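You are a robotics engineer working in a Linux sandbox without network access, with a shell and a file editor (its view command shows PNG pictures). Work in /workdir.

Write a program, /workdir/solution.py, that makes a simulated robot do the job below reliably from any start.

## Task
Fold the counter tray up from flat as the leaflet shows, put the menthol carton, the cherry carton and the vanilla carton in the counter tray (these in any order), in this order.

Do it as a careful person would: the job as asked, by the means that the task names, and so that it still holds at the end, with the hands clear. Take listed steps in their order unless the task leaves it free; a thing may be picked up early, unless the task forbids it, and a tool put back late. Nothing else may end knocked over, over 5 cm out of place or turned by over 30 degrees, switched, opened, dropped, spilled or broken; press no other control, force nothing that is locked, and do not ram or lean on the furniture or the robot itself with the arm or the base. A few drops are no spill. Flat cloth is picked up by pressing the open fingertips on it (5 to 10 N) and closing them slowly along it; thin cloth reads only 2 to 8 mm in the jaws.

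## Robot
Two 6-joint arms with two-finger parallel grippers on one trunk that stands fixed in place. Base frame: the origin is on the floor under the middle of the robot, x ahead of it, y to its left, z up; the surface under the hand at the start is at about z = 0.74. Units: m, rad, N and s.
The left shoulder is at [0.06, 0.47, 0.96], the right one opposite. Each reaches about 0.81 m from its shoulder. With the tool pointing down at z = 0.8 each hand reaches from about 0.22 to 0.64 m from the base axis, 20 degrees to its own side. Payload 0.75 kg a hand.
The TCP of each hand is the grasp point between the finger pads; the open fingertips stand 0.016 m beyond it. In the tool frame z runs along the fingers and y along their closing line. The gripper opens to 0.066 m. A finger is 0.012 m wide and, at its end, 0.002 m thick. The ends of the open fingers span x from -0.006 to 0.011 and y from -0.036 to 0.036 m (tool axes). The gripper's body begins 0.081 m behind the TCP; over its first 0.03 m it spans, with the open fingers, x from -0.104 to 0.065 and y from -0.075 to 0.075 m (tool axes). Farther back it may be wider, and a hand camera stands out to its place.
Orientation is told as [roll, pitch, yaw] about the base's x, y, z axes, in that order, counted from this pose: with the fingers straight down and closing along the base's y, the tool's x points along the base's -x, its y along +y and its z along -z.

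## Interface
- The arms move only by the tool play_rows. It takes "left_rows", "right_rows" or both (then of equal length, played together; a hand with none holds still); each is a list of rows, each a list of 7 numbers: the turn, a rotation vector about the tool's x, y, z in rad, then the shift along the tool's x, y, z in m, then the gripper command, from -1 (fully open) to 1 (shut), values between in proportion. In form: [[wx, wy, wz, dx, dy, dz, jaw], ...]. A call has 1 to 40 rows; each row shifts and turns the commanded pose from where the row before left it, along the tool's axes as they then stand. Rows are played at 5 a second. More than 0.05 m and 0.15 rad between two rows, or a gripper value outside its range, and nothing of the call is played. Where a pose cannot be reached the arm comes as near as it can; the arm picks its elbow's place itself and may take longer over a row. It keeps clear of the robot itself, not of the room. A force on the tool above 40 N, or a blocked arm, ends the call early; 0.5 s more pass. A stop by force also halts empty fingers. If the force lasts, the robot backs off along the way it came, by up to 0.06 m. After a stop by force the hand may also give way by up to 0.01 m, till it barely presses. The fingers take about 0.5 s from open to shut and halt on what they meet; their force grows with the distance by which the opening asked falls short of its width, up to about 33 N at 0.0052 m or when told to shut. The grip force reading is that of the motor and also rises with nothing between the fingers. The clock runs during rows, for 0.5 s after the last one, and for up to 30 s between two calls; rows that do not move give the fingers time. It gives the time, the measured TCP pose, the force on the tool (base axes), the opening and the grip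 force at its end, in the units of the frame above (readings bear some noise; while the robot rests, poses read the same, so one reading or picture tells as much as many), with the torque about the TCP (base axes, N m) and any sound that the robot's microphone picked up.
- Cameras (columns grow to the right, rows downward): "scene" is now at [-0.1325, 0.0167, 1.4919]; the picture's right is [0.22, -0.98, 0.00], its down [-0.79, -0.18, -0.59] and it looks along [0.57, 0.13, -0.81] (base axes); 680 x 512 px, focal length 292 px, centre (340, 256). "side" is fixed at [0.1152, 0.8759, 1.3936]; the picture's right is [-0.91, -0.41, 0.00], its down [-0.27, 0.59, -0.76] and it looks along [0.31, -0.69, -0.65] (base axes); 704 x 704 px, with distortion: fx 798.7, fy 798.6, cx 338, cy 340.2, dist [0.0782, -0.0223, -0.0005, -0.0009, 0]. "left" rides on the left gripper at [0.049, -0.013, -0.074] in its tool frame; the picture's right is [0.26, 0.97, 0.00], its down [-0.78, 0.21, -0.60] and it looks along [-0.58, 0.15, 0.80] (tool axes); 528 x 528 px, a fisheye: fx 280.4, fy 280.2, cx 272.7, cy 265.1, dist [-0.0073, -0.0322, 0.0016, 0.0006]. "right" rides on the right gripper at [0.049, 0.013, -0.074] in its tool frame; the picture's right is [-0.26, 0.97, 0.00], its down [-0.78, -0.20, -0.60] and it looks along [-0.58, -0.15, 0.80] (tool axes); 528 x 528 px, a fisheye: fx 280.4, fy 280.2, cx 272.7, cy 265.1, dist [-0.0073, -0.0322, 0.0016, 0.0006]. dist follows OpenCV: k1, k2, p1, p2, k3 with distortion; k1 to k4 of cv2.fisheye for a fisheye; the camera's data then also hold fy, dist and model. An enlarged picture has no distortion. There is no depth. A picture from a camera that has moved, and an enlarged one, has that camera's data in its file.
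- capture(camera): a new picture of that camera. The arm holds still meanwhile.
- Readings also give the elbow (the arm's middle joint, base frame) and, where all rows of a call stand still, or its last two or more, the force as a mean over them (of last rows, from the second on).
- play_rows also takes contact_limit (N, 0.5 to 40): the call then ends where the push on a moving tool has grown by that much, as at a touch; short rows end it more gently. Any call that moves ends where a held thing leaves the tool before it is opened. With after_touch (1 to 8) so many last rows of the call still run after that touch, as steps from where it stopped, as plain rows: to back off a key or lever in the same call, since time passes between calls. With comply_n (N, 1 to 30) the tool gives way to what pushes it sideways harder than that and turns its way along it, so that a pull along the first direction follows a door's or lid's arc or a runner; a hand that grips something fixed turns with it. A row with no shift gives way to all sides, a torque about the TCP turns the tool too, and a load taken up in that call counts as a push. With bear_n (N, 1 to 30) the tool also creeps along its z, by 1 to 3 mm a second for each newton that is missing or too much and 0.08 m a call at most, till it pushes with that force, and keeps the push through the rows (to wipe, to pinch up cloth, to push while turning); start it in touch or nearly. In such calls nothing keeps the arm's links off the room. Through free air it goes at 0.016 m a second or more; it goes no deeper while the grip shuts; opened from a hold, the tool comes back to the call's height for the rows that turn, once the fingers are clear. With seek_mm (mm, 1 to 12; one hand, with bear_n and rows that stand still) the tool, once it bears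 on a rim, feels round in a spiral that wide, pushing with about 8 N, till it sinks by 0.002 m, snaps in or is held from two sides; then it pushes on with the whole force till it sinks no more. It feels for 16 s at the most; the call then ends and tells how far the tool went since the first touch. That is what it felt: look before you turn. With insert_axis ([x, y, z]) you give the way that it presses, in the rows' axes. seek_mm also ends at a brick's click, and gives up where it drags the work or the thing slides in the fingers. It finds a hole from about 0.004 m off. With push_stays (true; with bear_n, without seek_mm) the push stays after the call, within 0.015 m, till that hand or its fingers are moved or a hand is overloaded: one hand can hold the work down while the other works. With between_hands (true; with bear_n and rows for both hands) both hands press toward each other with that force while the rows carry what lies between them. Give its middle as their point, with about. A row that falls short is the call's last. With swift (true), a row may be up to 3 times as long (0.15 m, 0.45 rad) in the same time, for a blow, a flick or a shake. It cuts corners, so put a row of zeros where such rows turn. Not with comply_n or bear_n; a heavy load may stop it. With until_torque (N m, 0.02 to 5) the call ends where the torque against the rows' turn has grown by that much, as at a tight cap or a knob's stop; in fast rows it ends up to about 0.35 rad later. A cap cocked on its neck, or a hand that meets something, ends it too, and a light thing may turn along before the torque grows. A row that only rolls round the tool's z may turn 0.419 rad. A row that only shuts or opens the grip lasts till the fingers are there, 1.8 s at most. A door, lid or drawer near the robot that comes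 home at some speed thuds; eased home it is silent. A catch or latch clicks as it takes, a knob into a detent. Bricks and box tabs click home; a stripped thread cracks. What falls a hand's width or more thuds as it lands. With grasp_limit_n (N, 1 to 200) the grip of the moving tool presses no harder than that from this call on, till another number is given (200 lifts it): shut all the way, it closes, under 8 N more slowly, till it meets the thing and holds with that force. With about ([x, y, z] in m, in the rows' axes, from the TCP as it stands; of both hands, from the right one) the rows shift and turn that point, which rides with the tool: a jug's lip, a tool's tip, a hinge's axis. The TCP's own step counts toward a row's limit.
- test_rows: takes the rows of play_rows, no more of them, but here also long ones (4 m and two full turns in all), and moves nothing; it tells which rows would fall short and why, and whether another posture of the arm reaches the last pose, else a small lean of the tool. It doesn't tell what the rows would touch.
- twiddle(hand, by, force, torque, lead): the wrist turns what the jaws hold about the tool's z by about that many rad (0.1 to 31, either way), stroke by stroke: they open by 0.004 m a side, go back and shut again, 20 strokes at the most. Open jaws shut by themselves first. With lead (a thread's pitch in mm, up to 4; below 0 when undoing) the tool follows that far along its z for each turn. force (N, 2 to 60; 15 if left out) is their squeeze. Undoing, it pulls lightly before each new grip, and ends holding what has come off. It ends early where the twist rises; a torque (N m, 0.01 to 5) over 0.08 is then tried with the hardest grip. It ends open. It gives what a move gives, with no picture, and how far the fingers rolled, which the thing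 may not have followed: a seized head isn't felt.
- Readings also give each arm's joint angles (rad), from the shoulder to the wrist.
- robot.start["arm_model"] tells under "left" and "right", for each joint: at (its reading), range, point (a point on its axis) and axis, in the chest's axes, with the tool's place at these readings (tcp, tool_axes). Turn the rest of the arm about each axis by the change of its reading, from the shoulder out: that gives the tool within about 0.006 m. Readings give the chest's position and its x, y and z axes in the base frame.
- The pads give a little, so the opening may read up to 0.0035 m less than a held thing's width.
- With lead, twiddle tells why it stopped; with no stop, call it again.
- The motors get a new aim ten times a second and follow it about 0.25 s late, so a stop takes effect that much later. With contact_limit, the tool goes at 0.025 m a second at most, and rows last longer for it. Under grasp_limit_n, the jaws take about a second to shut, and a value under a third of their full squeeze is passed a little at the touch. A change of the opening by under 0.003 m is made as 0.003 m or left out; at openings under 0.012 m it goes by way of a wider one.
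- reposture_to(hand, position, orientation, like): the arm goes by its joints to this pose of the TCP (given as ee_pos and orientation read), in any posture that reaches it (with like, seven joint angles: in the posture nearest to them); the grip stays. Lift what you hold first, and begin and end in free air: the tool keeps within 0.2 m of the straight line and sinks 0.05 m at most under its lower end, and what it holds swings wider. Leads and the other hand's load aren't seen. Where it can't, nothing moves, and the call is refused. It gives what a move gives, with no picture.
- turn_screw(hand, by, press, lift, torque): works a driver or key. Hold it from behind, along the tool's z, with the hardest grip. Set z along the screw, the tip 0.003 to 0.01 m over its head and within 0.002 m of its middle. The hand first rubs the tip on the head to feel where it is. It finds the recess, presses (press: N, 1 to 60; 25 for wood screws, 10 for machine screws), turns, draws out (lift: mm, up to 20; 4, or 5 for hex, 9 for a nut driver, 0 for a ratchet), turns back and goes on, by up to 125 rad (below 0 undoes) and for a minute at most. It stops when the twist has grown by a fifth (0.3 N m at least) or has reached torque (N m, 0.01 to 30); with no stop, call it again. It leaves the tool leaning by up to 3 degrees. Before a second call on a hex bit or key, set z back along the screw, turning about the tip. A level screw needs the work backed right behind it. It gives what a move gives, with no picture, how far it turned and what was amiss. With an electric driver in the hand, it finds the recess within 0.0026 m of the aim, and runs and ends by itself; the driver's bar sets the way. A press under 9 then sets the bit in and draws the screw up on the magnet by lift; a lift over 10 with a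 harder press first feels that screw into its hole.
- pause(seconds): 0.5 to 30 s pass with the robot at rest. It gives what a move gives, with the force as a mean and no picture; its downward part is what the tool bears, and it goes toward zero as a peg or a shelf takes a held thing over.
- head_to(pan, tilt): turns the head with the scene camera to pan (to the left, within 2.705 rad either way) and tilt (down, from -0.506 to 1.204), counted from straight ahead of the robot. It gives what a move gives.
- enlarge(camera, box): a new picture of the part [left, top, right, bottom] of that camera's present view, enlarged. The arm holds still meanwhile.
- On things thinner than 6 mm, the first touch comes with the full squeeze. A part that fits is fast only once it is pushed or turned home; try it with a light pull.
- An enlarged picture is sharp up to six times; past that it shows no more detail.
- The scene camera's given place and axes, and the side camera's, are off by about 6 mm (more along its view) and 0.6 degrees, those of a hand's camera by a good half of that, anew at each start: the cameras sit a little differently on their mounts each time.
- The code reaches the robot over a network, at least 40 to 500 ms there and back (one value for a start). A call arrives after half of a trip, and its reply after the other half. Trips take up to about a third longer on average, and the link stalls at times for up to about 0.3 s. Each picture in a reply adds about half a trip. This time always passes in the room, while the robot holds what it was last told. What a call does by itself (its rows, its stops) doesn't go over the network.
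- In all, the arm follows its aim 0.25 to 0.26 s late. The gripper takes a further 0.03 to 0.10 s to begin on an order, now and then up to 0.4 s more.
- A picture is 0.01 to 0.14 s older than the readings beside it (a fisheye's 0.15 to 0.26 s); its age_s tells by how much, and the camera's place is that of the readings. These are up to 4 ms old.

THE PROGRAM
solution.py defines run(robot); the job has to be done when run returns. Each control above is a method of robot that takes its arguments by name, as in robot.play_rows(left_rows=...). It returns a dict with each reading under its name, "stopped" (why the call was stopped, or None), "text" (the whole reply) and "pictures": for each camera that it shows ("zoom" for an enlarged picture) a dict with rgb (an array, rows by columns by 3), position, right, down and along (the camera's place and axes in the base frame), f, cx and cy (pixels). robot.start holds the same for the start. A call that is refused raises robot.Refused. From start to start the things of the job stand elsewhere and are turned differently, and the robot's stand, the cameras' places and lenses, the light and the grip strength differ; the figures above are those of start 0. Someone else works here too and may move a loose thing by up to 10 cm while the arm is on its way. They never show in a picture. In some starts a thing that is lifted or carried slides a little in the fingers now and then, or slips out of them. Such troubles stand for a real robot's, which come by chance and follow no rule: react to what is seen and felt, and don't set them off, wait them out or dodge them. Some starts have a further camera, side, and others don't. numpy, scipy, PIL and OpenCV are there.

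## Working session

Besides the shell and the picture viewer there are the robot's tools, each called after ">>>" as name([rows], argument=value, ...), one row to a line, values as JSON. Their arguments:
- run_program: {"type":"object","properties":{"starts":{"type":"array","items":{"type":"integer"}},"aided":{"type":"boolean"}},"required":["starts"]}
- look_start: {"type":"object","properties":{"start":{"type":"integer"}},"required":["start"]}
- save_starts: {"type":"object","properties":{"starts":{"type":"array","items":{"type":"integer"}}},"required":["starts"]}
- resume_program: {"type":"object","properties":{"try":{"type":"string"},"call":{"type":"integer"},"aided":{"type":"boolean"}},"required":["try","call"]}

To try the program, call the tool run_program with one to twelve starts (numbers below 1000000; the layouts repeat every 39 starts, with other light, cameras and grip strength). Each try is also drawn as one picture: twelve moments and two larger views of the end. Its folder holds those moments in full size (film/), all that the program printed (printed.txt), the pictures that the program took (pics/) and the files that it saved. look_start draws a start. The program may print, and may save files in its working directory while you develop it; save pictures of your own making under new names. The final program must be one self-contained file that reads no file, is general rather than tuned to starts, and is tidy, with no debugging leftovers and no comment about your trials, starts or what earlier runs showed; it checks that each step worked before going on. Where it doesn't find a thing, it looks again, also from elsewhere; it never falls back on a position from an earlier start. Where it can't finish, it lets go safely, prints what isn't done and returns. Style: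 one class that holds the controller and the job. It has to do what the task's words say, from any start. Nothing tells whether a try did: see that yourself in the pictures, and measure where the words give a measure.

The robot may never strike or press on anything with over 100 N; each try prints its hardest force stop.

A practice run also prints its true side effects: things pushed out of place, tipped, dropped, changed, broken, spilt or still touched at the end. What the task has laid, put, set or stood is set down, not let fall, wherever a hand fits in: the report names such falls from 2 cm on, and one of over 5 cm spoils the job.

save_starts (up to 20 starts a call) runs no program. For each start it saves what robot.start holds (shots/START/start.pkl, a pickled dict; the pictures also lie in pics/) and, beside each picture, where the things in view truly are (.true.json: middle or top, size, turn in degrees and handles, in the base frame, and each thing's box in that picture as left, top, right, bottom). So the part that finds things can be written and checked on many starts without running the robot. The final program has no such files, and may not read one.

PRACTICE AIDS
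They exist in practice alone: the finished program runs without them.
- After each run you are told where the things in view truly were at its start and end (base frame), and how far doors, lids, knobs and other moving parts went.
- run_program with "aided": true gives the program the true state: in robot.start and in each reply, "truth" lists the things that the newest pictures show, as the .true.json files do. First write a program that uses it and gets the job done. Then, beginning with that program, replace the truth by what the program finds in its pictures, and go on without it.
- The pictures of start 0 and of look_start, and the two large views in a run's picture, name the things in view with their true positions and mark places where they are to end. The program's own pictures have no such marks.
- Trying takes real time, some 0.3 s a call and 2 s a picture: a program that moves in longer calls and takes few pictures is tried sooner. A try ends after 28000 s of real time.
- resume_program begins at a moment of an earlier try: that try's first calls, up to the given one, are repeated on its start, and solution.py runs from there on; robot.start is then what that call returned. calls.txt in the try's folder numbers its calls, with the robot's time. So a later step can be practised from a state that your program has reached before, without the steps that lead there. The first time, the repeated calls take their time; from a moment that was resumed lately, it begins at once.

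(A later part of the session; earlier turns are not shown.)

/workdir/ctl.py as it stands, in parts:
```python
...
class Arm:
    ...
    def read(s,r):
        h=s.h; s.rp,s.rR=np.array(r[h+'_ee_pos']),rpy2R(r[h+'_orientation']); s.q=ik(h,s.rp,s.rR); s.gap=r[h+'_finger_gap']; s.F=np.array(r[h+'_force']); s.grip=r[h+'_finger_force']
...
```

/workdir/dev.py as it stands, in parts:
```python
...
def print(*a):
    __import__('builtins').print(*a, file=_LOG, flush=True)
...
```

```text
truly, parts that move: counter tray right outer wall turns from 90 (shut) to 0 (open) degrees: 0 at the start, -1.5 to 90.5 on the way, 89.5 at the end; counter tray right back ear turns from 90 (shut) to 0 (open) degrees: 0 at the start, -69.9 to 163.1 on the way, 89.5 at the end; counter tray right wall top turns from 90 (shut) to 0 (open) degrees: 0 at the start, -0.8 to 99.3 on the way, 90.1 at the end; counter tray left back ear turns from 90 (shut) to 0 (open) degrees: 0 at the start, -69.9 to 164.8 on the way, 89.5 at the end; counter tray right inner wall turns from 90 (shut) to 0 (open) degrees: 0 at the start, -0.4 to 110.7 on the way, 89.2 at the end; counter tray right front ear turns from 90 (shut) to 0 (open) degrees: 0 at the start, -51.8 to 166.1 on the way, 89.5 at the end; counter tray back wall turns from 90 (shut) to 0 (open) degrees: 0 at the start, 0 to 158.5 on the way, 89.3 at the end; counter tray front wall turns from 90 (shut) to 0 (open) degrees: 0 at the start, 0 to 153.4 on the way, 89.3 at the end
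put_aside: the vanilla carton is not held well

start 153: the program ran to its end; ended at 1054 s after 567 calls; force stops 0; side effects: none; picture: runs/111_start153/film.png
truly, at the start (base frame, m): counter tray middle [0.408, -0.069, 0.741], turned -92.0 degrees; menthol carton middle [0.446, 0.241, 0.762], turned -121.0 degrees; counter tray inside top [0.412, -0.069, 0.743], turned -92.0 degrees; cherry carton middle [0.466, -0.369, 0.762], turned 151.0 degrees; vanilla carton middle [0.276, -0.406, 0.762], turned -90.0 degrees; counter tray right inner wall middle [0.402, -0.27, 0.741], turned to 0.0 degrees (shut 90.0, open 0.0); counter tray left front ear middle [0.326, 0.073, 0.741], turned to 0.0 degrees (shut 90.0, open 0.0); counter tray right wall top middle [0.403, -0.241, 0.741], turned to 0.0 degrees (shut 90.0, open 0.0); counter tray left outer wall middle [0.413, 0.074, 0.741], turned to 0.0 degrees (shut 90.0, open 0.0); counter tray left wall top middle [0.413, 0.103, 0.741], turned to 0.0 degrees (shut 90.0, open 0.0); counter tray right front ear middle [0.318, -0.206, 0.741], turned to 0.0 degrees (shut 90.0, open 0.0); counter tray right outer wall middle [0.404, -0.211, 0.741], turned to 0.0 degrees (shut 90.0, open 0.0); counter tray left inner wall middle [0.414, 0.133, 0.741], turned to 0.0 degrees (shut 90.0, open 0.0); counter tray front wall middle [0.32, -0.066, 0.741], turned to 0.0 degrees (shut 90.0, open 0.0); counter tray right back ear middle [0.491, -0.211, 0.741], turned to 0.0 degrees (shut 90.0, open 0.0); counter tray left back ear middle [0.499, 0.068, 0.741], turned to 0.0 degrees (shut 90.0, open 0.0)
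truly, at the end (base frame, m): counter tray middle [0.395, -0.002, 0.741], turned -91.0 degrees; menthol carton middle [0.393, 0.06, 0.765], turned 179.0 degrees; counter tray inside top [0.399, -0.002, 0.743], turned -91.0 degrees; cherry carton middle [0.392, -0.067, 0.765], turned 0.0 degrees; vanilla carton middle [0.395, -0.002, 0.765], turned 179.0 degrees; counter tray right wall top middle [0.394, -0.115, 0.795], turned to 89.9 degrees (shut 90.0, open 0.0); counter tray right outer wall middle [0.394, -0.118, 0.768], turned to 89.5 degrees (shut 90.0, open 0.0); counter tray left wall top middle [0.397, 0.11, 0.795], turned to 90.0 degrees (shut 90.0, open 0.0); counter tray right front ear middle [0.359, -0.115, 0.767], turned to 89.5 degrees (shut 90.0, open 0.0); counter tray right inner wall middle [0.394, -0.111, 0.768], turned to 89.4 degrees (shut 90.0, open 0.0); counter tray right back ear middle [0.428, -0.115, 0.767], turned to 89.5 degrees (shut 90.0, open 0.0); counter tray left outer wall middle [0.397, 0.114, 0.768], turned to 89.5 degrees (shut 90.0, open 0.0); counter tray left front ear middle [0.362, 0.111, 0.767], turned to 89.5 degrees (shut 90.0, open 0.0); counter tray left inner wall middle [0.397, 0.107, 0.768], turned to 89.2 degrees (shut 90.0, open 0.0); counter tray left back ear middle [0.431, 0.11, 0.767], turned to 89.5 degrees (shut 90.0, open 0.0)
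truly, parts that move: counter tray right inner wall turns from 90 (shut) to 0 (open) degrees: 0 at the start, 0 to 110.8 on the way, 89.4 at the end; counter tray left front ear turns from 90 (shut) to 0 (open) degrees: 0 at the start, -59.4 to 161.4 on the way, 89.5 at the end; counter tray right wall top turns from 90 (shut) to 0 (open) degrees: 0 at the start, -0.1 to 99.5 on the way, 89.9 at the end; counter tray left outer wall turns from 90 (shut) to 0 (open) degrees: 0 at the start, 0 to 90.5 on the way, 89.5 at the end; counter tray left wall top turns from 90 (shut) to 0 (open) degrees: 0 at the start, -0.5 to 99.2 on the way, 90 at the end; counter tray right front ear turns from 90 (shut) to 0 (open) degrees: 0 at the start, -59.4 to 162.1 on the way, 89.5 at the end; counter tray right outer wall turns from 90 (shut) to 0 (open) degrees: 0 at the start, -2.9 to 90.5 on the way, 89.5 at the end; counter tray left inner wall turns from 90 (shut) to 0 (open) degrees: 0 at the start, -0.3 to 111 on the way, 89.2 at the end
put_in: the move was stopped (stopped in row 30 (left hand): the held thing left the tool; the commanded pose is now the measured one)

start 154: the program ran to its end; ended at 1284 s after 585 calls; force stops 0; side effects: none; picture: runs/111_start154/film.png
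truly, at the start (base frame, m): counter tray middle [0.308, -0.054, 0.741], turned 105.0 degrees; menthol carton middle [0.297, 0.293, 0.762], turned 4.0 degrees; counter tray inside top [0.304, -0.055, 0.743], turned 105.0 degrees; cherry carton middle [0.498, -0.329, 0.762], turned -6.0 degrees; vanilla carton middle [0.363, -0.431, 0.762], turned 136.0 degrees; counter tray right front ear middle [0.357, 0.103, 0.741], turned to 0.0 degrees (shut 90.0, open 0.0); counter tray right outer wall middle [0.272, 0.084, 0.741], turned to 0.0 degrees (shut 90.0, open 0.0); counter tray front wall middle [0.394, -0.032, 0.741], turned to 0.0 degrees (shut 90.0, open 0.0); counter tray right wall top middle [0.265, 0.113, 0.741], turned to 0.0 degrees (shut 90.0, open 0.0); counter tray right inner wall middle [0.257, 0.141, 0.741], turned to 0.0 degrees (shut 90.0, open 0.0); counter tray right back ear middle [0.189, 0.059, 0.741], turned to 0.0 degrees (shut 90.0, open 0.0); counter tray left inner wall middle [0.359, -0.249, 0.741], turned to 0.0 degrees (shut 90.0, open 0.0); counter tray back wall middle [0.223, -0.077, 0.741], turned to 0.0 degrees (shut 90.0, open 0.0); counter tray left wall top middle [0.352, -0.221, 0.741], turned to 0.0 degrees (shut 90.0, open 0.0); counter tray left front ear middle [0.428, -0.167, 0.741], turned to 0.0 degrees (shut 90.0, open 0.0); counter tray left outer wall middle [0.344, -0.192, 0.741], turned to 0.0 degrees (shut 90.0, open 0.0)
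truly, at the end (base frame, m): counter tray middle [0.392, -0.007, 0.741], turned 89.0 degrees; menthol carton middle [0.392, 0.06, 0.765], turned -1.0 degrees; counter tray inside top [0.388, -0.007, 0.743], turned 89.0 degrees; cherry carton middle [0.393, -0.071, 0.765], turned -1.0 degrees; vanilla carton middle [0.398, -0.004, 0.765], turned -1.0 degrees; counter tray right wall top middle [0.394, 0.106, 0.794], turned to 90.8 degrees (shut 90.0, open 0.0); counter tray left wall top middle [0.391, -0.12, 0.795], turned to 88.5 degrees (shut 90.0, open 0.0); counter tray right outer wall middle [0.394, 0.109, 0.768], turned to 89.5 degrees (shut 90.0, open 0.0); counter tray left outer wall middle [0.391, -0.123, 0.768], turned to 89.5 degrees (shut 90.0, open 0.0); counter tray left back ear middle [0.356, -0.119, 0.767], turned to 89.5 degrees (shut 90.0, open 0.0); counter tray right inner wall middle [0.394, 0.102, 0.768], turned to 88.4 degrees (shut 90.0, open 0.0); counter tray left inner wall middle [0.391, -0.116, 0.769], turned to 90.7 degrees (shut 90.0, open 0.0); counter tray right front ear middle [0.428, 0.105, 0.767], turned to 89.5 degrees (shut 90.0, open 0.0); counter tray left front ear middle [0.425, -0.12, 0.767], turned to 89.5 degrees (shut 90.0, open 0.0)
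truly, parts that move: counter tray right front ear turns from 90 (shut) to 0 (open) degrees: 0 at the start, -41.6 to 169.4 on the way, 89.5 at the end; counter tray right outer wall turns from 90 (shut) to 0 (open) degrees: 0 at the start, -0.1 to 90.5 on the way, 89.5 at the end; counter tray front wall turns from 90 (shut) to 0 (open) degrees: 0 at the start, 0 to 150.6 on the way, 89.4 at the end; counter tray right wall top turns from 90 (shut) to 0 (open) degrees: 0 at the start, 0 to 98.9 on the way, 90.8 at the end; counter tray right inner wall turns from 90 (shut) to 0 (open) degrees: 0 at the start, 0 to 112 on the way, 88.4 at the end; counter tray right back ear turns from 90 (shut) to 0 (open) degrees: 0 at the start, -53.3 to 162.5 on the way, 89.5 at the end; counter tray left inner wall turns from 90 (shut) to 0 (open) degrees: 0 at the start, -0.1 to 109.5 on the way, 90.7 at the end; counter tray back wall turns from 90 (shut) to 0 (open) degrees: 0 at the start, 0 to 153.3 on the way, 89.4 at the end

start 155: the program ran to its end; ended at 1110 s after 557 calls; force stops 0; side effects: none; picture: runs/111_start155/film.png
truly, at the start (base frame, m): counter tray middle [0.398, 0.028, 0.741], turned 63.0 degrees; menthol carton middle [0.47, 0.325, 0.762], turned 18.0 degrees; counter tray inside top [0.394, 0.03, 0.743], turned 63.0 degrees; cherry carton middle [0.606, -0.186, 0.762], turned -62.0 degrees; vanilla carton middle [0.343, -0.235, 0.762], turned -24.0 degrees; counter tray left inner wall middle [0.308, -0.152, 0.741], turned to 0.0 degrees (shut 90.0, open 0.0); counter tray left wall top middle [0.321, -0.126, 0.741], turned to 0.0 degrees (shut 90.0, open 0.0); counter tray right back ear middle [0.383,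 0.192, 0.741], turned to 0.0 degrees (shut 90.0, open 0.0); counter tray left outer wall middle [0.334, -0.099, 0.741], turned to 0.0 degrees (shut 90.0, open 0.0); counter tray left front ear middle [0.413, -0.136, 0.741], turned to 0.0 degrees (shut 90.0, open 0.0); counter tray right outer wall middle [0.462, 0.156, 0.741], turned to 0.0 degrees (shut 90.0, open 0.0); counter tray right wall top middle [0.475, 0.182, 0.741], turned to 0.0 degrees (shut 90.0, open 0.0); counter tray left back ear middle [0.258, -0.058, 0.741], turned to 0.0 degrees (shut 90.0, open 0.0); counter tray right inner wall middle [0.488, 0.209, 0.741], turned to 0.0 degrees (shut 90.0, open 0.0); counter tray back wall middle [0.319, 0.068, 0.741], turned to 0.0 degrees (shut 90.0, open 0.0); counter tray right front ear middle [0.538, 0.114, 0.741], turned to 0.0 degrees (shut 90.0, open 0.0)
truly, at the end (base frame, m): counter tray middle [0.382, -0.01, 0.741], turned 85.0 degrees; menthol carton middle [0.385, 0.059, 0.765], turned -6.0 degrees; counter tray inside top [0.378, -0.01, 0.743], turned 85.0 degrees; cherry carton middle [0.376, -0.076, 0.765], turned 175.0 degrees; vanilla carton middle [0.381, -0.01, 0.765], turned 175.0 degrees; counter tray left wall top middle [0.371, -0.122, 0.794], turned to 91.4 degrees (shut 90.0, open 0.0); counter tray left outer wall middle [0.371, -0.126, 0.768], turned to 89.5 degrees (shut 90.0, open 0.0); counter tray left front ear middle [0.405, -0.126, 0.767], turned to 89.5 degrees (shut 90.0, open 0.0); counter tray left inner wall middle [0.371, -0.119, 0.768], turned to 87.8 degrees (shut 90.0, open 0.0); counter tray left back ear middle [0.337, -0.119, 0.767], turned to 89.5 degrees (shut 90.0, open 0.0); counter tray right wall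 top middle [0.392, 0.102, 0.794], turned to 91.0 degrees (shut 90.0, open 0.0); counter tray right back ear middle [0.358, 0.105, 0.767], turned to 89.5 degrees (shut 90.0, open 0.0); counter tray right outer wall middle [0.393, 0.105, 0.768], turned to 89.5 degrees (shut 90.0, open 0.0); counter tray right inner wall middle [0.392, 0.098, 0.768], turned to 88.2 degrees (shut 90.0, open 0.0); counter tray right front ear middle [0.427, 0.099, 0.767], turned to 89.5 degrees (shut 90.0, open 0.0)
truly, parts that move: counter tray left inner wall turns from 90 (shut) to 0 (open) degrees: 0 at the start, -0.1 to 110.7 on the way, 87.8 at the end; counter tray left wall top turns from 90 (shut) to 0 (open) degrees: 0 at the start, -0.4 to 99.5 on the way, 91.4 at the end; counter tray right back ear turns from 90 (shut) to 0 (open) degrees: 0 at the start, -52.9 to 164.5 on the way, 89.5 at the end; counter tray left outer wall turns from 90 (shut) to 0 (open) degrees: 0 at the start, -2.5 to 90.5 on the way, 89.5 at the end; counter tray left front ear turns from 90 (shut) to 0 (open) degrees: 0 at the start, -39.2 to 166.2 on the way, 89.5 at the end; counter tray right outer wall turns from 90 (shut) to 0 (open) degrees: 0 at the start, -1.7 to 90.5 on the way, 89.5 at the end; counter tray right wall top turns from 90 (shut) to 0 (open) degrees: 0 at the start, -0.2 to 99.3 on the way, 91 at the end; counter tray left back ear turns from 90 (shut) to 0 (open) degrees: 0 at the start, -52.9 to 161 on the way, 89.5 at the end

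start 180: the program ran to its end; ended at 1169 s after 574 calls; force stops 0; side effects: none; picture: runs/111_start180/film.png
truly, at the start (base frame, m): counter tray middle [0.356, -0.016, 0.741], turned -141.0 degrees; menthol carton middle [0.508, 0.364, 0.762], turned -9.0 degrees; counter tray inside top [0.359, -0.019, 0.743], turned -141.0 degrees; cherry carton middle [0.429, -0.262, 0.762], turned 85.0 degrees; vanilla carton middle [0.303, -0.272, 0.762], turned 174.0 degrees; counter tray right back ear middle [0.301, -0.17, 0.741], turned to 0.0 degrees (shut 90.0, open 0.0); counter tray back wall middle [0.411, -0.084, 0.741], turned to 0.0 degrees (shut 90.0, open 0.0); counter tray right outer wall middle [0.245, -0.105, 0.741], turned to 0.0 degrees (shut 90.0, open 0.0); counter tray front wall middle [0.301, 0.053, 0.741], turned to 0.0 degrees (shut 90.0, open 0.0); counter tray right wall top middle [0.221, -0.123, 0.741], turned to 0.0 degrees (shut 90.0, open 0.0); counter tray left front ear middle [0.411, 0.139, 0.741], turned to 0.0 degrees (shut 90.0, open 0.0); counter tray right inner wall middle [0.199, -0.142, 0.741], turned to 0.0 degrees (shut 90.0, open 0.0); counter tray left outer wall middle [0.467, 0.073, 0.741], turned to 0.0 degrees (shut 90.0, open 0.0); counter tray left wall top middle [0.491, 0.092, 0.741], turned to 0.0 degrees (shut 90.0, open 0.0); counter tray left inner wall middle [0.514, 0.11, 0.741], turned to 0.0 degrees (shut 90.0, open 0.0); counter tray right front ear middle [0.193, -0.035, 0.741], turned to 0.0 degrees (shut 90.0, open 0.0)
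truly, at the end (base frame, m): counter tray middle [0.389, -0.017, 0.741], turned -91.0 degrees; menthol carton middle [0.391, 0.049, 0.765], turned -1.0 degrees; counter tray inside top [0.393, -0.017, 0.743], turned -91.0 degrees; cherry carton middle [0.389, -0.081, 0.765], turned 178.0 degrees; vanilla carton middle [0.391, -0.016, 0.765], turned 179.0 degrees; counter tray right wall top middle [0.387, -0.13, 0.794], turned to 91.1 degrees (shut 90.0, open 0.0); counter tray right outer wall middle [0.387, -0.133, 0.768], turned to 89.5 degrees (shut 90.0, open 0.0); counter tray right inner wall middle [0.387, -0.126, 0.768], turned to 88.1 degrees (shut 90.0, open 0.0); counter tray right back ear middle [0.422, -0.13, 0.767], turned to 89.5 degrees (shut 90.0, open 0.0); counter tray left wall top middle [0.391, 0.095, 0.794], turned to 90.9 degrees (shut 90.0, open 0.0); counter tray left outer wall middle [0.391, 0.099, 0.768], turned to 89.5 degrees (shut 90.0, open 0.0); counter tray left front ear middle [0.356, 0.096, 0.767], turned to 89.5 degrees (shut 90.0, open 0.0); counter tray left inner wall middle [0.391, 0.092, 0.768], turned to 88.3 degrees (shut 90.0, open 0.0); counter tray left back ear middle [0.426, 0.095, 0.767], turned to 89.5 degrees (shut 90.0, open 0.0)
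truly, parts that move: counter tray right back ear turns from 90 (shut) to 0 (open) degrees: 0 at the start, -44.5 to 168.1 on the way, 89.5 at the end; counter tray back wall turns from 90 (shut) to 0 (open) degrees: 0 at the start, 0 to 151.5 on the way, 89.4 at the end; counter tray right outer wall turns from 90 (shut) to 0 (open) degrees: 0 at the start, -2.7 to 90.5 on the way, 89.5 at the end; counter tray front wall turns from 90 (shut) to 0 (open) degrees: 0 at the start, 0 to 154.1 on the way, 89.4 at the end; counter tray right wall top turns from 90 (shut) to 0 (open) degrees: 0 at the start, -0.3 to 99.5 on the way, 91.1 at the end; counter tray left front ear turns from 90 (shut) to 0 (open) degrees: 0 at the start, -55.6 to 163.2 on the way, 89.5 at the end; counter tray right inner wall turns from 90 (shut) to 0 (open) degrees: 0 at the start, 0 to 109.5 on the way, 88.1 at the end; counter tray left outer wall turns from 90 (shut) to 0 (open) degrees: 0 at the start, -0.1 to 90.5 on the way, 89.5 at the end

start 182: the program ran to its end; ended at 1214 s after 646 calls; force stops 0; side effects: none; picture: runs/111_start182/film.png
truly, at the start (base frame, m): counter tray middle [0.307, 0.025, 0.741], turned 91.0 degrees; menthol carton middle [0.42, 0.388, 0.762], turned 135.0 degrees; counter tray inside top [0.303, 0.025, 0.743], turned 91.0 degrees; cherry carton middle [0.474, -0.293, 0.762], turned 78.0 degrees; vanilla carton middle [0.354, -0.288, 0.762], turned -134.0 degrees; counter tray left inner wall middle [0.309, -0.177, 0.741], turned to 0.0 degrees (shut 90.0, open 0.0); counter tray left wall top middle [0.308, -0.147, 0.741], turned to 0.0 degrees (shut 90.0, open 0.0); counter tray right outer wall middle [0.306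, 0.168, 0.741], turned to 0.0 degrees (shut 90.0, open 0.0); counter tray left outer wall middle [0.308, -0.117, 0.741], turned to 0.0 degrees (shut 90.0, open 0.0); counter tray right back ear middle [0.219, 0.164, 0.741], turned to 0.0 degrees (shut 90.0, open 0.0); counter tray left front ear middle [0.395, -0.114, 0.741], turned to 0.0 degrees (shut 90.0, open 0.0); counter tray right wall top middle [0.305, 0.197, 0.741], turned to 0.0 degrees (shut 90.0, open 0.0); counter tray back wall middle [0.219, 0.024, 0.741], turned to 0.0 degrees (shut 90.0, open 0.0); counter tray right inner wall middle [0.305, 0.227, 0.741], turned to 0.0 degrees (shut 90.0, open 0.0); counter tray right front ear middle [0.392, 0.165, 0.741], turned to 0.0 degrees (shut 90.0, open 0.0); counter tray left back ear middle [0.221, -0.115, 0.741], turned to 0.0 degrees (shut 90.0, open 0.0)
truly, at the end (base frame, m): counter tray middle [0.385, 0.059, 0.741], turned 79.0 degrees; menthol carton middle [0.399, 0.122, 0.765], turned -11.0 degrees; counter tray inside top [0.381, 0.06, 0.743], turned 79.0 degrees; cherry carton middle [0.384, 0.061, 0.765], turned 170.0 degrees; vanilla carton middle [0.376, -0.002, 0.765], turned -11.0 degrees; counter tray right wall top middle [0.407, 0.17, 0.795], turned to 89.8 degrees (shut 90.0, open 0.0); counter tray right back ear middle [0.373, 0.176, 0.767], turned to 89.5 degrees (shut 90.0, open 0.0); counter tray right outer wall middle [0.407, 0.173, 0.768], turned to 89.5 degrees (shut 90.0, open 0.0); counter tray right inner wall middle [0.406, 0.166, 0.768], turned to 89.5 degrees (shut 90.0, open 0.0); counter tray right front ear middle [0.441, 0.163, 0.767], turned to 89.5 degrees (shut 90.0, open 0.0); counter tray back wall middle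 [0.325, 0.071, 0.768], turned to 89.4 degrees (shut 90.0, open 0.0)
truly, parts that move: counter tray left inner wall turns from 90 (shut) to 0 (open) degrees: 0 at the start, -0.1 to 110.7 on the way, 87.4 at the end; counter tray left wall top turns from 90 (shut) to 0 (open) degrees: 0 at the start, 0 to 99.6 on the way, 91.8 at the end; counter tray right outer wall turns from 90 (shut) to 0 (open) degrees: 0 at the start, -0.1 to 90.5 on the way, 89.5 at the end; counter tray left outer wall turns from 90 (shut) to 0 (open) degrees: 0 at the start, -0.4 to 90.5 on the way, 89.5 at the end; counter tray right back ear turns from 90 (shut) to 0 (open) degrees: 0 at the start, -47.1 to 162 on the way, 89.5 at the end; counter tray left front ear turns from 90 (shut) to 0 (open) degrees: 0 at the start, -39.5 to 164.9 on the way, 89.5 at the end; counter tray right wall top turns from 90 (shut) to 0 (open) degrees: 0 at the start, 0 to 99.4 on the way, 89.8 at the end; counter tray back wall turns from 90 (shut) to 0 (open) degrees: 0 at the start, 0 to 151.7 on the way, 89.4 at the end

start 186: the program ran to its end; ended at 1047 s after 564 calls; force stops 1, the hardest at 40 N; side effects: none; picture: runs/111_start186/film.png
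truly, at the start (base frame, m): counter tray middle [0.501, -0.033, 0.741], turned -76.0 degrees; menthol carton middle [0.57, 0.308, 0.762], turned 69.0 degrees; counter tray inside top [0.504, -0.032, 0.743], turned -76.0 degrees; cherry carton middle [0.614, -0.325, 0.762], turned -20.0 degrees; vanilla carton middle [0.296, -0.152, 0.762], turned -124.0 degrees; counter tray left front ear middle [0.383, 0.081, 0.741], turned to 0.0 degrees (shut 90.0, open 0.0); counter tray left wall top middle [0.459, 0.134, 0.741], turned to 0.0 degrees (shut 90.0, open 0.0); counter tray left inner wall middle [0.452, 0.162, 0.741], turned to 0.0 degrees (shut 90.0, open 0.0); counter tray left outer wall middle [0.466, 0.105, 0.741], turned to 0.0 degrees (shut 90.0, open 0.0); counter tray left back ear middle [0.551, 0.123, 0.741], turned to 0.0 degrees (shut 90.0, open 0.0); counter tray right front ear middle [0.45, -0.19, 0.741], turned to 0.0 degrees (shut 90.0, open 0.0); counter tray front wall middle [0.415, -0.055, 0.741], turned to 0.0 degrees (shut 90.0, open 0.0); counter tray right outer wall middle [0.535, -0.172, 0.741], turned to 0.0 degrees (shut 90.0, open 0.0); counter tray right wall top middle [0.542, -0.201, 0.741], turned to 0.0 degrees (shut 90.0, open 0.0); counter tray back wall middle [0.586, -0.012, 0.741], turned to 0.0 degrees (shut 90.0, open 0.0); counter tray right inner wall middle [0.549, -0.229, 0.741], turned to 0.0 degrees (shut 90.0, open 0.0)
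truly, at the end (base frame, m): counter tray middle [0.399, -0.019, 0.741], turned -87.0 degrees; menthol carton middle [0.396, 0.047, 0.765], turned 2.0 degrees; counter tray inside top [0.403, -0.019, 0.743], turned -87.0 degrees; cherry carton middle [0.402, -0.084, 0.765], turned -177.0 degrees; vanilla carton middle [0.401, -0.02, 0.765], turned -177.0 degrees; counter tray right wall top middle [0.404, -0.131, 0.795], turned to 90.4 degrees (shut 90.0, open 0.0); counter tray right outer wall middle [0.404, -0.135, 0.768], turned to 89.5 degrees (shut 90.0, open 0.0); counter tray right front ear middle [0.369, -0.133, 0.767], turned to 89.5 degrees (shut 90.0, open 0.0); counter tray right inner wall middle [0.404, -0.128, 0.768], turned to 88.8 degrees (shut 90.0, open 0.0); counter tray right back ear middle [0.439, -0.13, 0.767], turned to 89.5 degrees (shut 90.0, open 0.0); counter tray left wall top middle [0.394, 0.094, 0.794], turned to 91.0 degrees (shut 90.0, open 0.0); counter tray left outer wall middle [0.394, 0.097, 0.768], turned to 89.5 degrees (shut 90.0, open 0.0); counter tray left front ear middle [0.359, 0.092, 0.767], turned to 89.5 degrees (shut 90.0, open 0.0); counter tray left back ear middle [0.428, 0.095, 0.767], turned to 89.5 degrees (shut 90.0, open 0.0); counter tray left inner wall middle [0.394, 0.09, 0.768], turned to 88.2 degrees (shut 90.0, open 0.0)
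truly, parts that move: counter tray left front ear turns from 90 (shut) to 0 (open) degrees: 0 at the start, -63.2 to 160.7 on the way, 89.5 at the end; counter tray left wall top turns from 90 (shut) to 0 (open) degrees: 0 at the start, -0.8 to 99.2 on the way, 91 at the end; counter tray left inner wall turns from 90 (shut) to 0 (open) degrees: 0 at the start, -0.2 to 111.8 on the way, 88.2 at the end; counter tray left outer wall turns from 90 (shut) to 0 (open) degrees: 0 at the start, -1 to 90.5 on the way, 89.5 at the end; counter tray left back ear turns from 90 (shut) to 0 (open) degrees: 0 at the start, -39.4 to 165.6 on the way, 89.5 at the end; counter tray right front ear turns from 90 (shut) to 0 (open) degrees: 0 at the start, -63.2 to 164.9 on the way, 89.5 at the end; counter tray front wall turns from 90 (shut) to 0 (open) degrees: 0 at the start, 0 to 156.5 on the way, 89.4 at the end; counter tray right outer wall turns from 90 (shut) to 0 (open) degrees: 0 at the start, -1.5 to 90.5 on the way, 89.5 at the end
roll_end: the move was stopped (stopped in row 2 (left hand): the force on the tool passed its limit at 40 N (the readings are from after the stop); the commanded pose is now the measured one)

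start 187: the program ran to its end; ended at 1032 s after 561 calls; force stops 0; side effects: none; picture: runs/111_start187/film.png
truly, at the start (base frame, m): counter tray middle [0.362, -0.005, 0.741], turned 145.0 degrees; menthol carton middle [0.447, 0.291, 0.762], turned 140.0 degrees; counter tray inside top [0.36, -0.008, 0.743], turned 145.0 degrees; cherry carton middle [0.509, -0.393, 0.762], turned 64.0 degrees; vanilla carton middle [0.323, -0.29, 0.762], turned -29.0 degrees; counter tray left back ear middle [0.427, -0.156, 0.741], turned to 0.0 degrees (shut 90.0, open 0.0); counter tray left inner wall middle [0.528, -0.121, 0.741], turned to 0.0 degrees (shut 90.0, open 0.0); counter tray left wall top middle [0.503, -0.104, 0.741], turned to 0.0 degrees (shut 90.0, open 0.0); counter tray left outer wall middle [0.479, -0.087, 0.741], turned to 0.0 degrees (shut 90.0, open 0.0); counter tray right outer wall middle [0.245, 0.076, 0.741], turned to 0.0 degrees (shut 90.0, open 0.0); counter tray right wall top middle [0.221, 0.093, 0.741], turned to 0.0 degrees (shut 90.0, open 0.0); counter tray right front ear middle [0.297, 0.146, 0.741], turned to 0.0 degrees (shut 90.0, open 0.0); counter tray right inner wall middle [0.197, 0.11, 0.741], turned to 0.0 degrees (shut 90.0, open 0.0); counter tray right back ear middle [0.198, 0.004, 0.741], turned to 0.0 degrees (shut 90.0, open 0.0); counter tray back wall middle [0.312, -0.077, 0.741], turned to 0.0 degrees (shut 90.0, open 0.0); counter tray front wall middle [0.413, 0.067, 0.741], turned to 0.0 degrees (shut 90.0, open 0.0)
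truly, at the end (base frame, m): counter tray middle [0.386, -0.007, 0.741], turned 92.0 degrees; menthol carton middle [0.384, 0.058, 0.765], turned 2.0 degrees; counter tray inside top [0.382, -0.007, 0.743], turned 92.0 degrees; cherry carton middle [0.391, -0.073, 0.765], turned 3.0 degrees; vanilla carton middle [0.384, -0.01, 0.765], turned -178.0 degrees; counter tray left wall top middle [0.39, -0.12, 0.794], turned to 90.5 degrees (shut 90.0, open 0.0); counter tray left outer wall middle [0.39, -0.123, 0.768], turned to 89.5 degrees (shut 90.0, open 0.0); counter tray left back ear middle [0.355, -0.121, 0.767], turned to 89.5 degrees (shut 90.0, open 0.0); counter tray right wall top middle [0.383, 0.106, 0.794], turned to 92.5 degrees (shut 90.0, open 0.0); counter tray left inner wall middle [0.39, -0.116, 0.768], turned to 88.7 degrees (shut 90.0, open 0.0); counter tray left front ear middle [0.425, -0.118, 0.767], turned to 89.5 degrees (shut 90.0, open 0.0); counter tray right outer wall middle [0.383, 0.109, 0.768], turned to 89.5 degrees (shut 90.0, open 0.0); counter tray right back ear middle [0.348, 0.104, 0.767], turned to 89.5 degrees (shut 90.0, open 0.0); counter tray right front ear middle [0.417, 0.107, 0.767], turned to 89.5 degrees (shut 90.0, open 0.0); counter tray right inner wall middle [0.383, 0.102, 0.768], turned to 86.7 degrees (shut 90.0, open 0.0)
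truly, parts that move: counter tray left back ear turns from 90 (shut) to 0 (open) degrees: 0 at the start, -49.5 to 163.5 on the way, 89.5 at the end; counter tray left inner wall turns from 90 (shut) to 0 (open) degrees: 0 at the start, 0 to 108.6 on the way, 88.7 at the end; counter tray left wall top turns from 90 (shut) to 0 (open) degrees: 0 at the start, 0 to 99.4 on the way, 90.5 at the end; counter tray left outer wall turns from 90 (shut) to 0 (open) degrees: 0 at the start, -0.1 to 90.5 on the way, 89.5 at the end; counter tray right outer wall turns from 90 (shut) to 0 (open) degrees: 0 at the start, -1.8 to 90.5 on the way, 89.5 at the end; counter tray right wall top turns from 90 (shut) to 0 (open) degrees: 0 at the start, -0.9 to 99 on the way, 92.5 at the end; counter tray right front ear turns from 90 (shut) to 0 (open) degrees: 0 at the start, -50.6 to 169.8 on the way, 89.5 at the end; counter tray right inner wall turns from 90 (shut) to 0 (open) degrees: 0 at the start, -0.4 to 109.6 on the way, 86.7 at the end

start 188: the program ran to its end; ended at 981 s after 549 calls; force stops 0; side effects: none; picture: runs/111_start188/film.png
truly, at the start (base frame, m): counter tray middle [0.449, 0.042, 0.741], turned -93.0 degrees; menthol carton middle [0.436, 0.339, 0.762], turned -152.0 degrees; counter tray inside top [0.453, 0.041, 0.743], turned -93.0 degrees; cherry carton middle [0.539, -0.28, 0.762], turned 152.0 degrees; vanilla carton middle [0.345, -0.265, 0.762], turned 62.0 degrees; counter tray left front ear middle [0.368, 0.185, 0.741], turned to 0.0 degrees (shut 90.0, open 0.0); counter tray front wall middle [0.361, 0.046, 0.741], turned to 0.0 degrees (shut 90.0, open 0.0); counter tray right front ear middle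 [0.356, -0.094, 0.741], turned to 0.0 degrees (shut 90.0, open 0.0); counter tray left outer wall middle [0.455, 0.184, 0.741], turned to 0.0 degrees (shut 90.0, open 0.0); counter tray right inner wall middle [0.44, -0.16, 0.741], turned to 0.0 degrees (shut 90.0, open 0.0); counter tray left wall top middle [0.457, 0.214, 0.741], turned to 0.0 degrees (shut 90.0, open 0.0); counter tray right wall top middle [0.441, -0.131, 0.741], turned to 0.0 degrees (shut 90.0, open 0.0); counter tray right outer wall middle [0.443, -0.101, 0.741], turned to 0.0 degrees (shut 90.0, open 0.0); counter tray left inner wall middle [0.458, 0.243, 0.741], turned to 0.0 degrees (shut 90.0, open 0.0); counter tray left back ear middle [0.542, 0.177, 0.741], turned to 0.0 degrees (shut 90.0, open 0.0); counter tray back wall middle [0.537, 0.038, 0.741], turned to 0.0 degrees (shut 90.0, open 0.0)
truly, at the end (base frame, m): counter tray middle [0.405, -0.004, 0.741], turned -91.0 degrees; menthol carton middle [0.408, 0.061, 0.765], turned 179.0 degrees; counter tray inside top [0.409, -0.004, 0.743], turned -91.0 degrees; cherry carton middle [0.406, -0.069, 0.765], turned 180.0 degrees; vanilla carton middle [0.408, -0.004, 0.765], turned 0.0 degrees; counter tray right wall top middle [0.403, -0.117, 0.794], turned to 90.8 degrees (shut 90.0, open 0.0); counter tray left wall top middle [0.407, 0.109, 0.794], turned to 91.0 degrees (shut 90.0, open 0.0); counter tray right outer wall middle [0.403, -0.12, 0.768], turned to 89.5 degrees (shut 90.0, open 0.0); counter tray right front ear middle [0.368, -0.116, 0.767], turned to 89.5 degrees (shut 90.0, open 0.0); counter tray left outer wall middle [0.407, 0.112, 0.768], turned to 89.5 degrees (shut 90.0, open 0.0); counter tray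 right inner wall middle [0.403, -0.113, 0.768], turned to 88.4 degrees (shut 90.0, open 0.0); counter tray left front ear middle [0.372, 0.109, 0.767], turned to 89.5 degrees (shut 90.0, open 0.0); counter tray right back ear middle [0.437, -0.117, 0.767], turned to 89.5 degrees (shut 90.0, open 0.0); counter tray left inner wall middle [0.407, 0.105, 0.768], turned to 88.2 degrees (shut 90.0, open 0.0); counter tray left back ear middle [0.442, 0.108, 0.767], turned to 89.5 degrees (shut 90.0, open 0.0)
truly, parts that move: counter tray left front ear turns from 90 (shut) to 0 (open) degrees: 0 at the start, -59.9 to 160.6 on the way, 89.5 at the end; counter tray front wall turns from 90 (shut) to 0 (open) degrees: 0 at the start, 0 to 155.4 on the way, 89.4 at the end; counter tray right front ear turns from 90 (shut) to 0 (open) degrees: 0 at the start, -59.9 to 160.3 on the way, 89.5 at the end; counter tray left outer wall turns from 90 (shut) to 0 (open) degrees: 0 at the start, -2.4 to 90.5 on the way, 89.5 at the end; counter tray right inner wall turns from 90 (shut) to 0 (open) degrees: 0 at the start, 0 to 112 on the way, 88.4 at the end; counter tray left wall top turns from 90 (shut) to 0 (open) degrees: 0 at the start, -0.8 to 99.1 on the way, 91 at the end; counter tray right wall top turns from 90 (shut) to 0 (open) degrees: 0 at the start, 0 to 99.4 on the way, 90.8 at the end; counter tray right outer wall turns from 90 (shut) to 0 (open) degrees: 0 at the start, -0.4 to 90.5 on the way, 89.5 at the end

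start 209: the program ran to its end; ended at 1288 s after 618 calls; force stops 0; side effects: none; picture: runs/111_start209/film.png
truly, at the start (base frame, m): counter tray middle [0.291, -0.067, 0.741], turned -70.0 degrees; menthol carton middle [0.436, 0.209, 0.762], turned 9.0 degrees; counter tray inside top [0.295, -0.065, 0.743], turned -70.0 degrees; cherry carton middle [0.334, -0.387, 0.762], turned 48.0 degrees; vanilla carton middle [0.488, -0.312, 0.762], turned 163.0 degrees; counter tray left back ear middle [0.326, 0.094, 0.741], turned to 0.0 degrees (shut 90.0, open 0.0); counter tray back wall middle [0.374, -0.037, 0.741], turned to 0.0 degrees (shut 90.0, open 0.0); counter tray left outer wall middle [0.244, 0.068, 0.741], turned to 0.0 degrees (shut 90.0, open 0.0); counter tray left wall top middle [0.234, 0.096, 0.741], turned to 0.0 degrees (shut 90.0, open 0.0); counter tray left inner wall middle [0.224, 0.124, 0.741], turned to 0.0 degrees (shut 90.0, open 0.0); counter tray right inner wall middle [0.359, -0.257, 0.741], turned to 0.0 degrees (shut 90.0, open 0.0); counter tray right wall top middle [0.349, -0.229, 0.741], turned to 0.0 degrees (shut 90.0, open 0.0); counter tray leaflet middle [0.629, 0.01, 0.873], turned -82.0 degrees; counter tray left front ear middle [0.163, 0.036, 0.741], turned to 0.0 degrees (shut 90.0, open 0.0); counter tray right outer wall middle [0.339, -0.201, 0.741], turned to 0.0 degrees (shut 90.0, open 0.0); counter tray front wall middle [0.208, -0.096, 0.741], turned to 0.0 degrees (shut 90.0, open 0.0)
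truly, at the end (base frame, m): counter tray middle [0.382, 0.002, 0.741], turned -83.0 degrees; menthol carton middle [0.374, 0.066, 0.765], turned -173.0 degrees; counter tray inside top [0.386, 0.002, 0.743], turned -83.0 degrees; cherry carton middle [0.393, -0.062, 0.765], turned 7.0 degrees; vanilla carton middle [0.385, 0.002, 0.765], turned -172.0 degrees; counter tray left wall top middle [0.368, 0.114, 0.794], turned to 92.2 degrees (shut 90.0, open 0.0); counter tray right wall top middle [0.397, -0.11, 0.795], turned to 90.4 degrees (shut 90.0, open 0.0); counter tray left outer wall middle [0.368, 0.117, 0.768], turned to 89.5 degrees (shut 90.0, open 0.0); counter tray left back ear middle [0.403, 0.118, 0.767], turned to 89.5 degrees (shut 90.0, open 0.0); counter tray right front ear middle [0.362, -0.114, 0.767], turned to 89.5 degrees (shut 90.0, open 0.0); counter tray left inner wall middle [0.369, 0.11, 0.768], turned to 87.1 degrees (shut 90.0, open 0.0); counter tray right outer wall middle [0.397, -0.113, 0.768], turned to 89.5 degrees (shut 90.0, open 0.0); counter tray left front ear middle [0.334, 0.109, 0.767], turned to 89.5 degrees (shut 90.0, open 0.0); counter tray right inner wall middle [0.396, -0.106, 0.768], turned to 88.8 degrees (shut 90.0, open 0.0); counter tray right back ear middle [0.431, -0.106, 0.767], turned to 89.5 degrees (shut 90.0, open 0.0)
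truly, parts that move: counter tray left back ear turns from 90 (shut) to 0 (open) degrees: 0 at the start, -38.4 to 169.8 on the way, 89.5 at the end; counter tray back wall turns from 90 (shut) to 0 (open) degrees: 0 at the start, 0 to 149.8 on the way, 89.4 at the end; counter tray left outer wall turns from 90 (shut) to 0 (open) degrees: 0 at the start, -3.7 to 90.5 on the way, 89.5 at the end; counter tray left wall top turns from 90 (shut) to 0 (open) degrees: 0 at the start, -1.1 to 99.4 on the way, 92.2 at the end; counter tray left inner wall turns from 90 (shut) to 0 (open) degrees: 0 at the start, -0.6 to 110.5 on the way, 87.1 at the end; counter tray right inner wall turns from 90 (shut) to 0 (open) degrees: 0 at the start, 0 to 108.5 on the way, 88.8 at the end; counter tray right wall top turns from 90 (shut) to 0 (open) degrees: 0 at the start, 0 to 99.6 on the way, 90.4 at the end; counter tray left front ear turns from 90 (shut) to 0 (open) degrees: 0 at the start, -53.9 to 161.9 on the way, 89.5 at the end
put_in: the move was stopped (stopped in row 22 (right hand): the held thing left the tool; the commanded pose is now the measured one)
```

```bash
cd /workdir; md5sum solution.py final_111.py runs/111_start209/solution.py; for d in runs/111_start*; do echo "$d: $(cut -c1-110 $d/printed.txt | tr '\n' ' ')"; done; grep -n -i "truth\|pickle\|open(\|imwrite\|trial\b\|start [0-9]" solution.py | head
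python3 - <<'E'
import cv2,glob,numpy as np
ims=[]
for d in sorted(glob.glob('runs/111_start*')):
    f=sorted(glob.glob(d+'/pics/*_zoom.png'),key=lambda f:int(f.split('/')[-1].split('_')[0]))[-1]
    im=cv2.resize(cv2.imread(f),(320,240),interpolation=cv2.INTER_AREA); cv2.putText(im,d.split('start')[1],(4,230),0,0.6,(0,0,255),2); ims.append(im)
cv2.imwrite('v/ends.png',np.vstack([np.hstack(ims[i:i+4]) for i in range(0,12,4)]))
E
```

```text
6751cab245dcc1e8c090c6df686e80da  solution.py
6751cab245dcc1e8c090c6df686e80da  final_111.py
6751cab245dcc1e8c090c6df686e80da  runs/111_start209/solution.py
runs/111_start150: 
runs/111_start151: 
runs/111_start152: put_aside: the vanilla carton is not held well 
runs/111_start153: put_in: the move was stopped (stopped in row 30 (left hand): the held thing left the tool; the commanded pose  
runs/111_start154: 
runs/111_start155: 
runs/111_start180: 
runs/111_start182: 
runs/111_start186: roll_end: the move was stopped (stopped in row 2 (left hand): the force on the tool passed its limit at 40 N ( 
runs/111_start187: 
runs/111_start188: 
runs/111_start209: put_in: the move was stopped (stopped in row 22 (right hand): the held thing left the tool; the commanded pose 
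256:        trial = np.r_[state[:2], yaw, state[3:]]
257:        covered = np.isfinite(render(camera[0], small, trial, PANELS)[0])
261:            trial[:2] += large[row, column, :2] - small[0, 0, :2]
262:            best = score, trial
```

View /workdir/runs/111_start209/film.png

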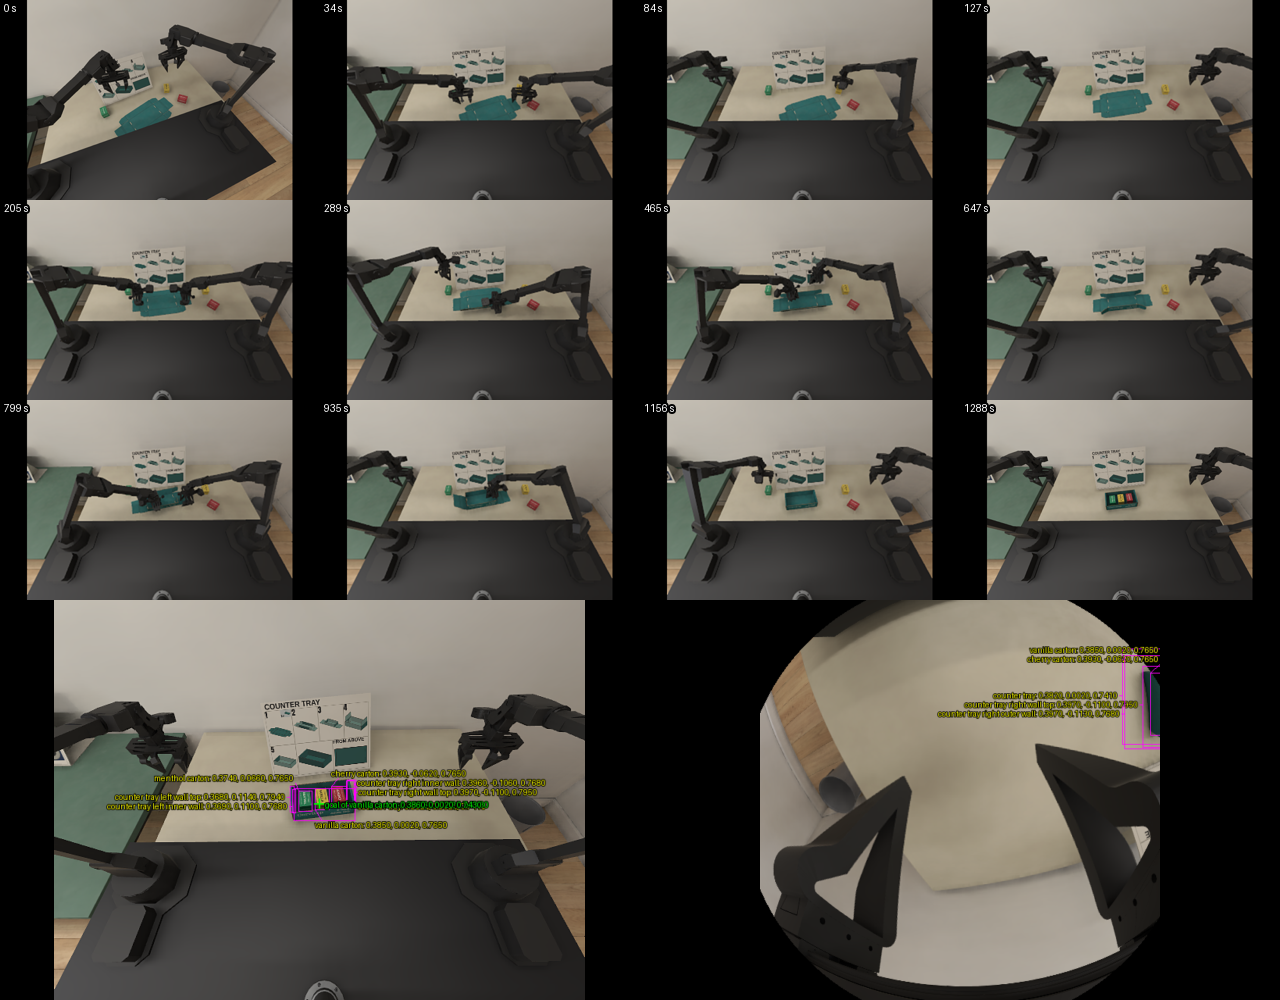

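```bash
cd /workdir && md5sum solution.py final_111.py && python3 -c "import ast;t=ast.parse(open('solution.py').read());print([ (type(n).__name__, getattr(n,'name','')) for n in t.body if isinstance(n,(ast.ClassDef,ast.FunctionDef))])" && wc -l solution.py && grep -nE "truth|open\(|pickle|imwrite|\.save\(|np\.load" solution.py | head; for d in runs/111_start*; do echo "== $d"; cat $d/printed.txt | head -20; done
```

```text
6751cab245dcc1e8c090c6df686e80da  solution.py
6751cab245dcc1e8c090c6df686e80da  final_111.py
[('FunctionDef', 'unit'), ('FunctionDef', 'turn'), ('FunctionDef', 'rotvec_of'), ('FunctionDef', 'spin'), ('FunctionDef', 'sind'), ('FunctionDef', 'cosd'), ('FunctionDef', 'ramp'), ('FunctionDef', 'make_panel'), ('FunctionDef', 'make_blank'), ('FunctionDef', 'lying'), ('FunctionDef', 'place'), ('FunctionDef', 'cast'), ('FunctionDef', 'edge_points'), ('FunctionDef', 'carton_corners'), ('FunctionDef', 'camera_of'), ('FunctionDef', 'moved'), ('FunctionDef', 'project'), ('FunctionDef', 'sample'), ('FunctionDef', 'table_grid'), ('FunctionDef', 'shadow'), ('FunctionDef', 'disc'), ('FunctionDef', 'opened'), ('FunctionDef', 'grown'), ('FunctionDef', 'blobs'), ('FunctionDef', 'read_colours'), ('FunctionDef', 'render'), ('FunctionDef', 'search_tray'), ('FunctionDef', 'rolled'), ('FunctionDef', 'fold_options'), ('FunctionDef', 'scan_folds'), ('FunctionDef', 'step_along'), ('FunctionDef', 'edge_normals'), ('FunctionDef', 'settle'), ('FunctionDef', 'fit_edges'), ('FunctionDef', 'spread_of'), ('FunctionDef', 'fit_tray'), ('FunctionDef', 'fit_mount'), ('FunctionDef', 'map_table'), ('FunctionDef', 'find_carton'), ('ClassDef', 'OutOfReach'), ('FunctionDef', 'shoulder'), ('FunctionDef', 'forward'), ('FunctionDef', 'inverse'), ('FunctionDef', 'joint_torques'), ('FunctionDef',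 'aim'), ('FunctionDef', 'varied'), ('FunctionDef', 'reachable'), ('FunctionDef', 'between'), ('FunctionDef', 'line'), ('FunctionDef', 'blend'), ('FunctionDef', 'swing'), ('FunctionDef', 'hull'), ('FunctionDef', 'apart'), ('FunctionDef', 'local'), ('FunctionDef', 'carried'), ('ClassDef', 'TrayJob'), ('FunctionDef', 'run')]
1701 solution.py
== runs/111_start150
== runs/111_start151
== runs/111_start152
put_aside: the vanilla carton is not held well
== runs/111_start153
put_in: the move was stopped (stopped in row 30 (left hand): the held thing left the tool; the commanded pose is now the measured one)
== runs/111_start154
== runs/111_start155
== runs/111_start180
== runs/111_start182
== runs/111_start186
roll_end: the move was stopped (stopped in row 2 (left hand): the force on the tool passed its limit at 40 N (the readings are from after the stop); the commanded pose is now the measured one)
== runs/111_start187
== runs/111_start188
== runs/111_start209
put_in: the move was stopped (stopped in row 22 (right hand): the held thing left the tool; the commanded pose is now the measured one)
```

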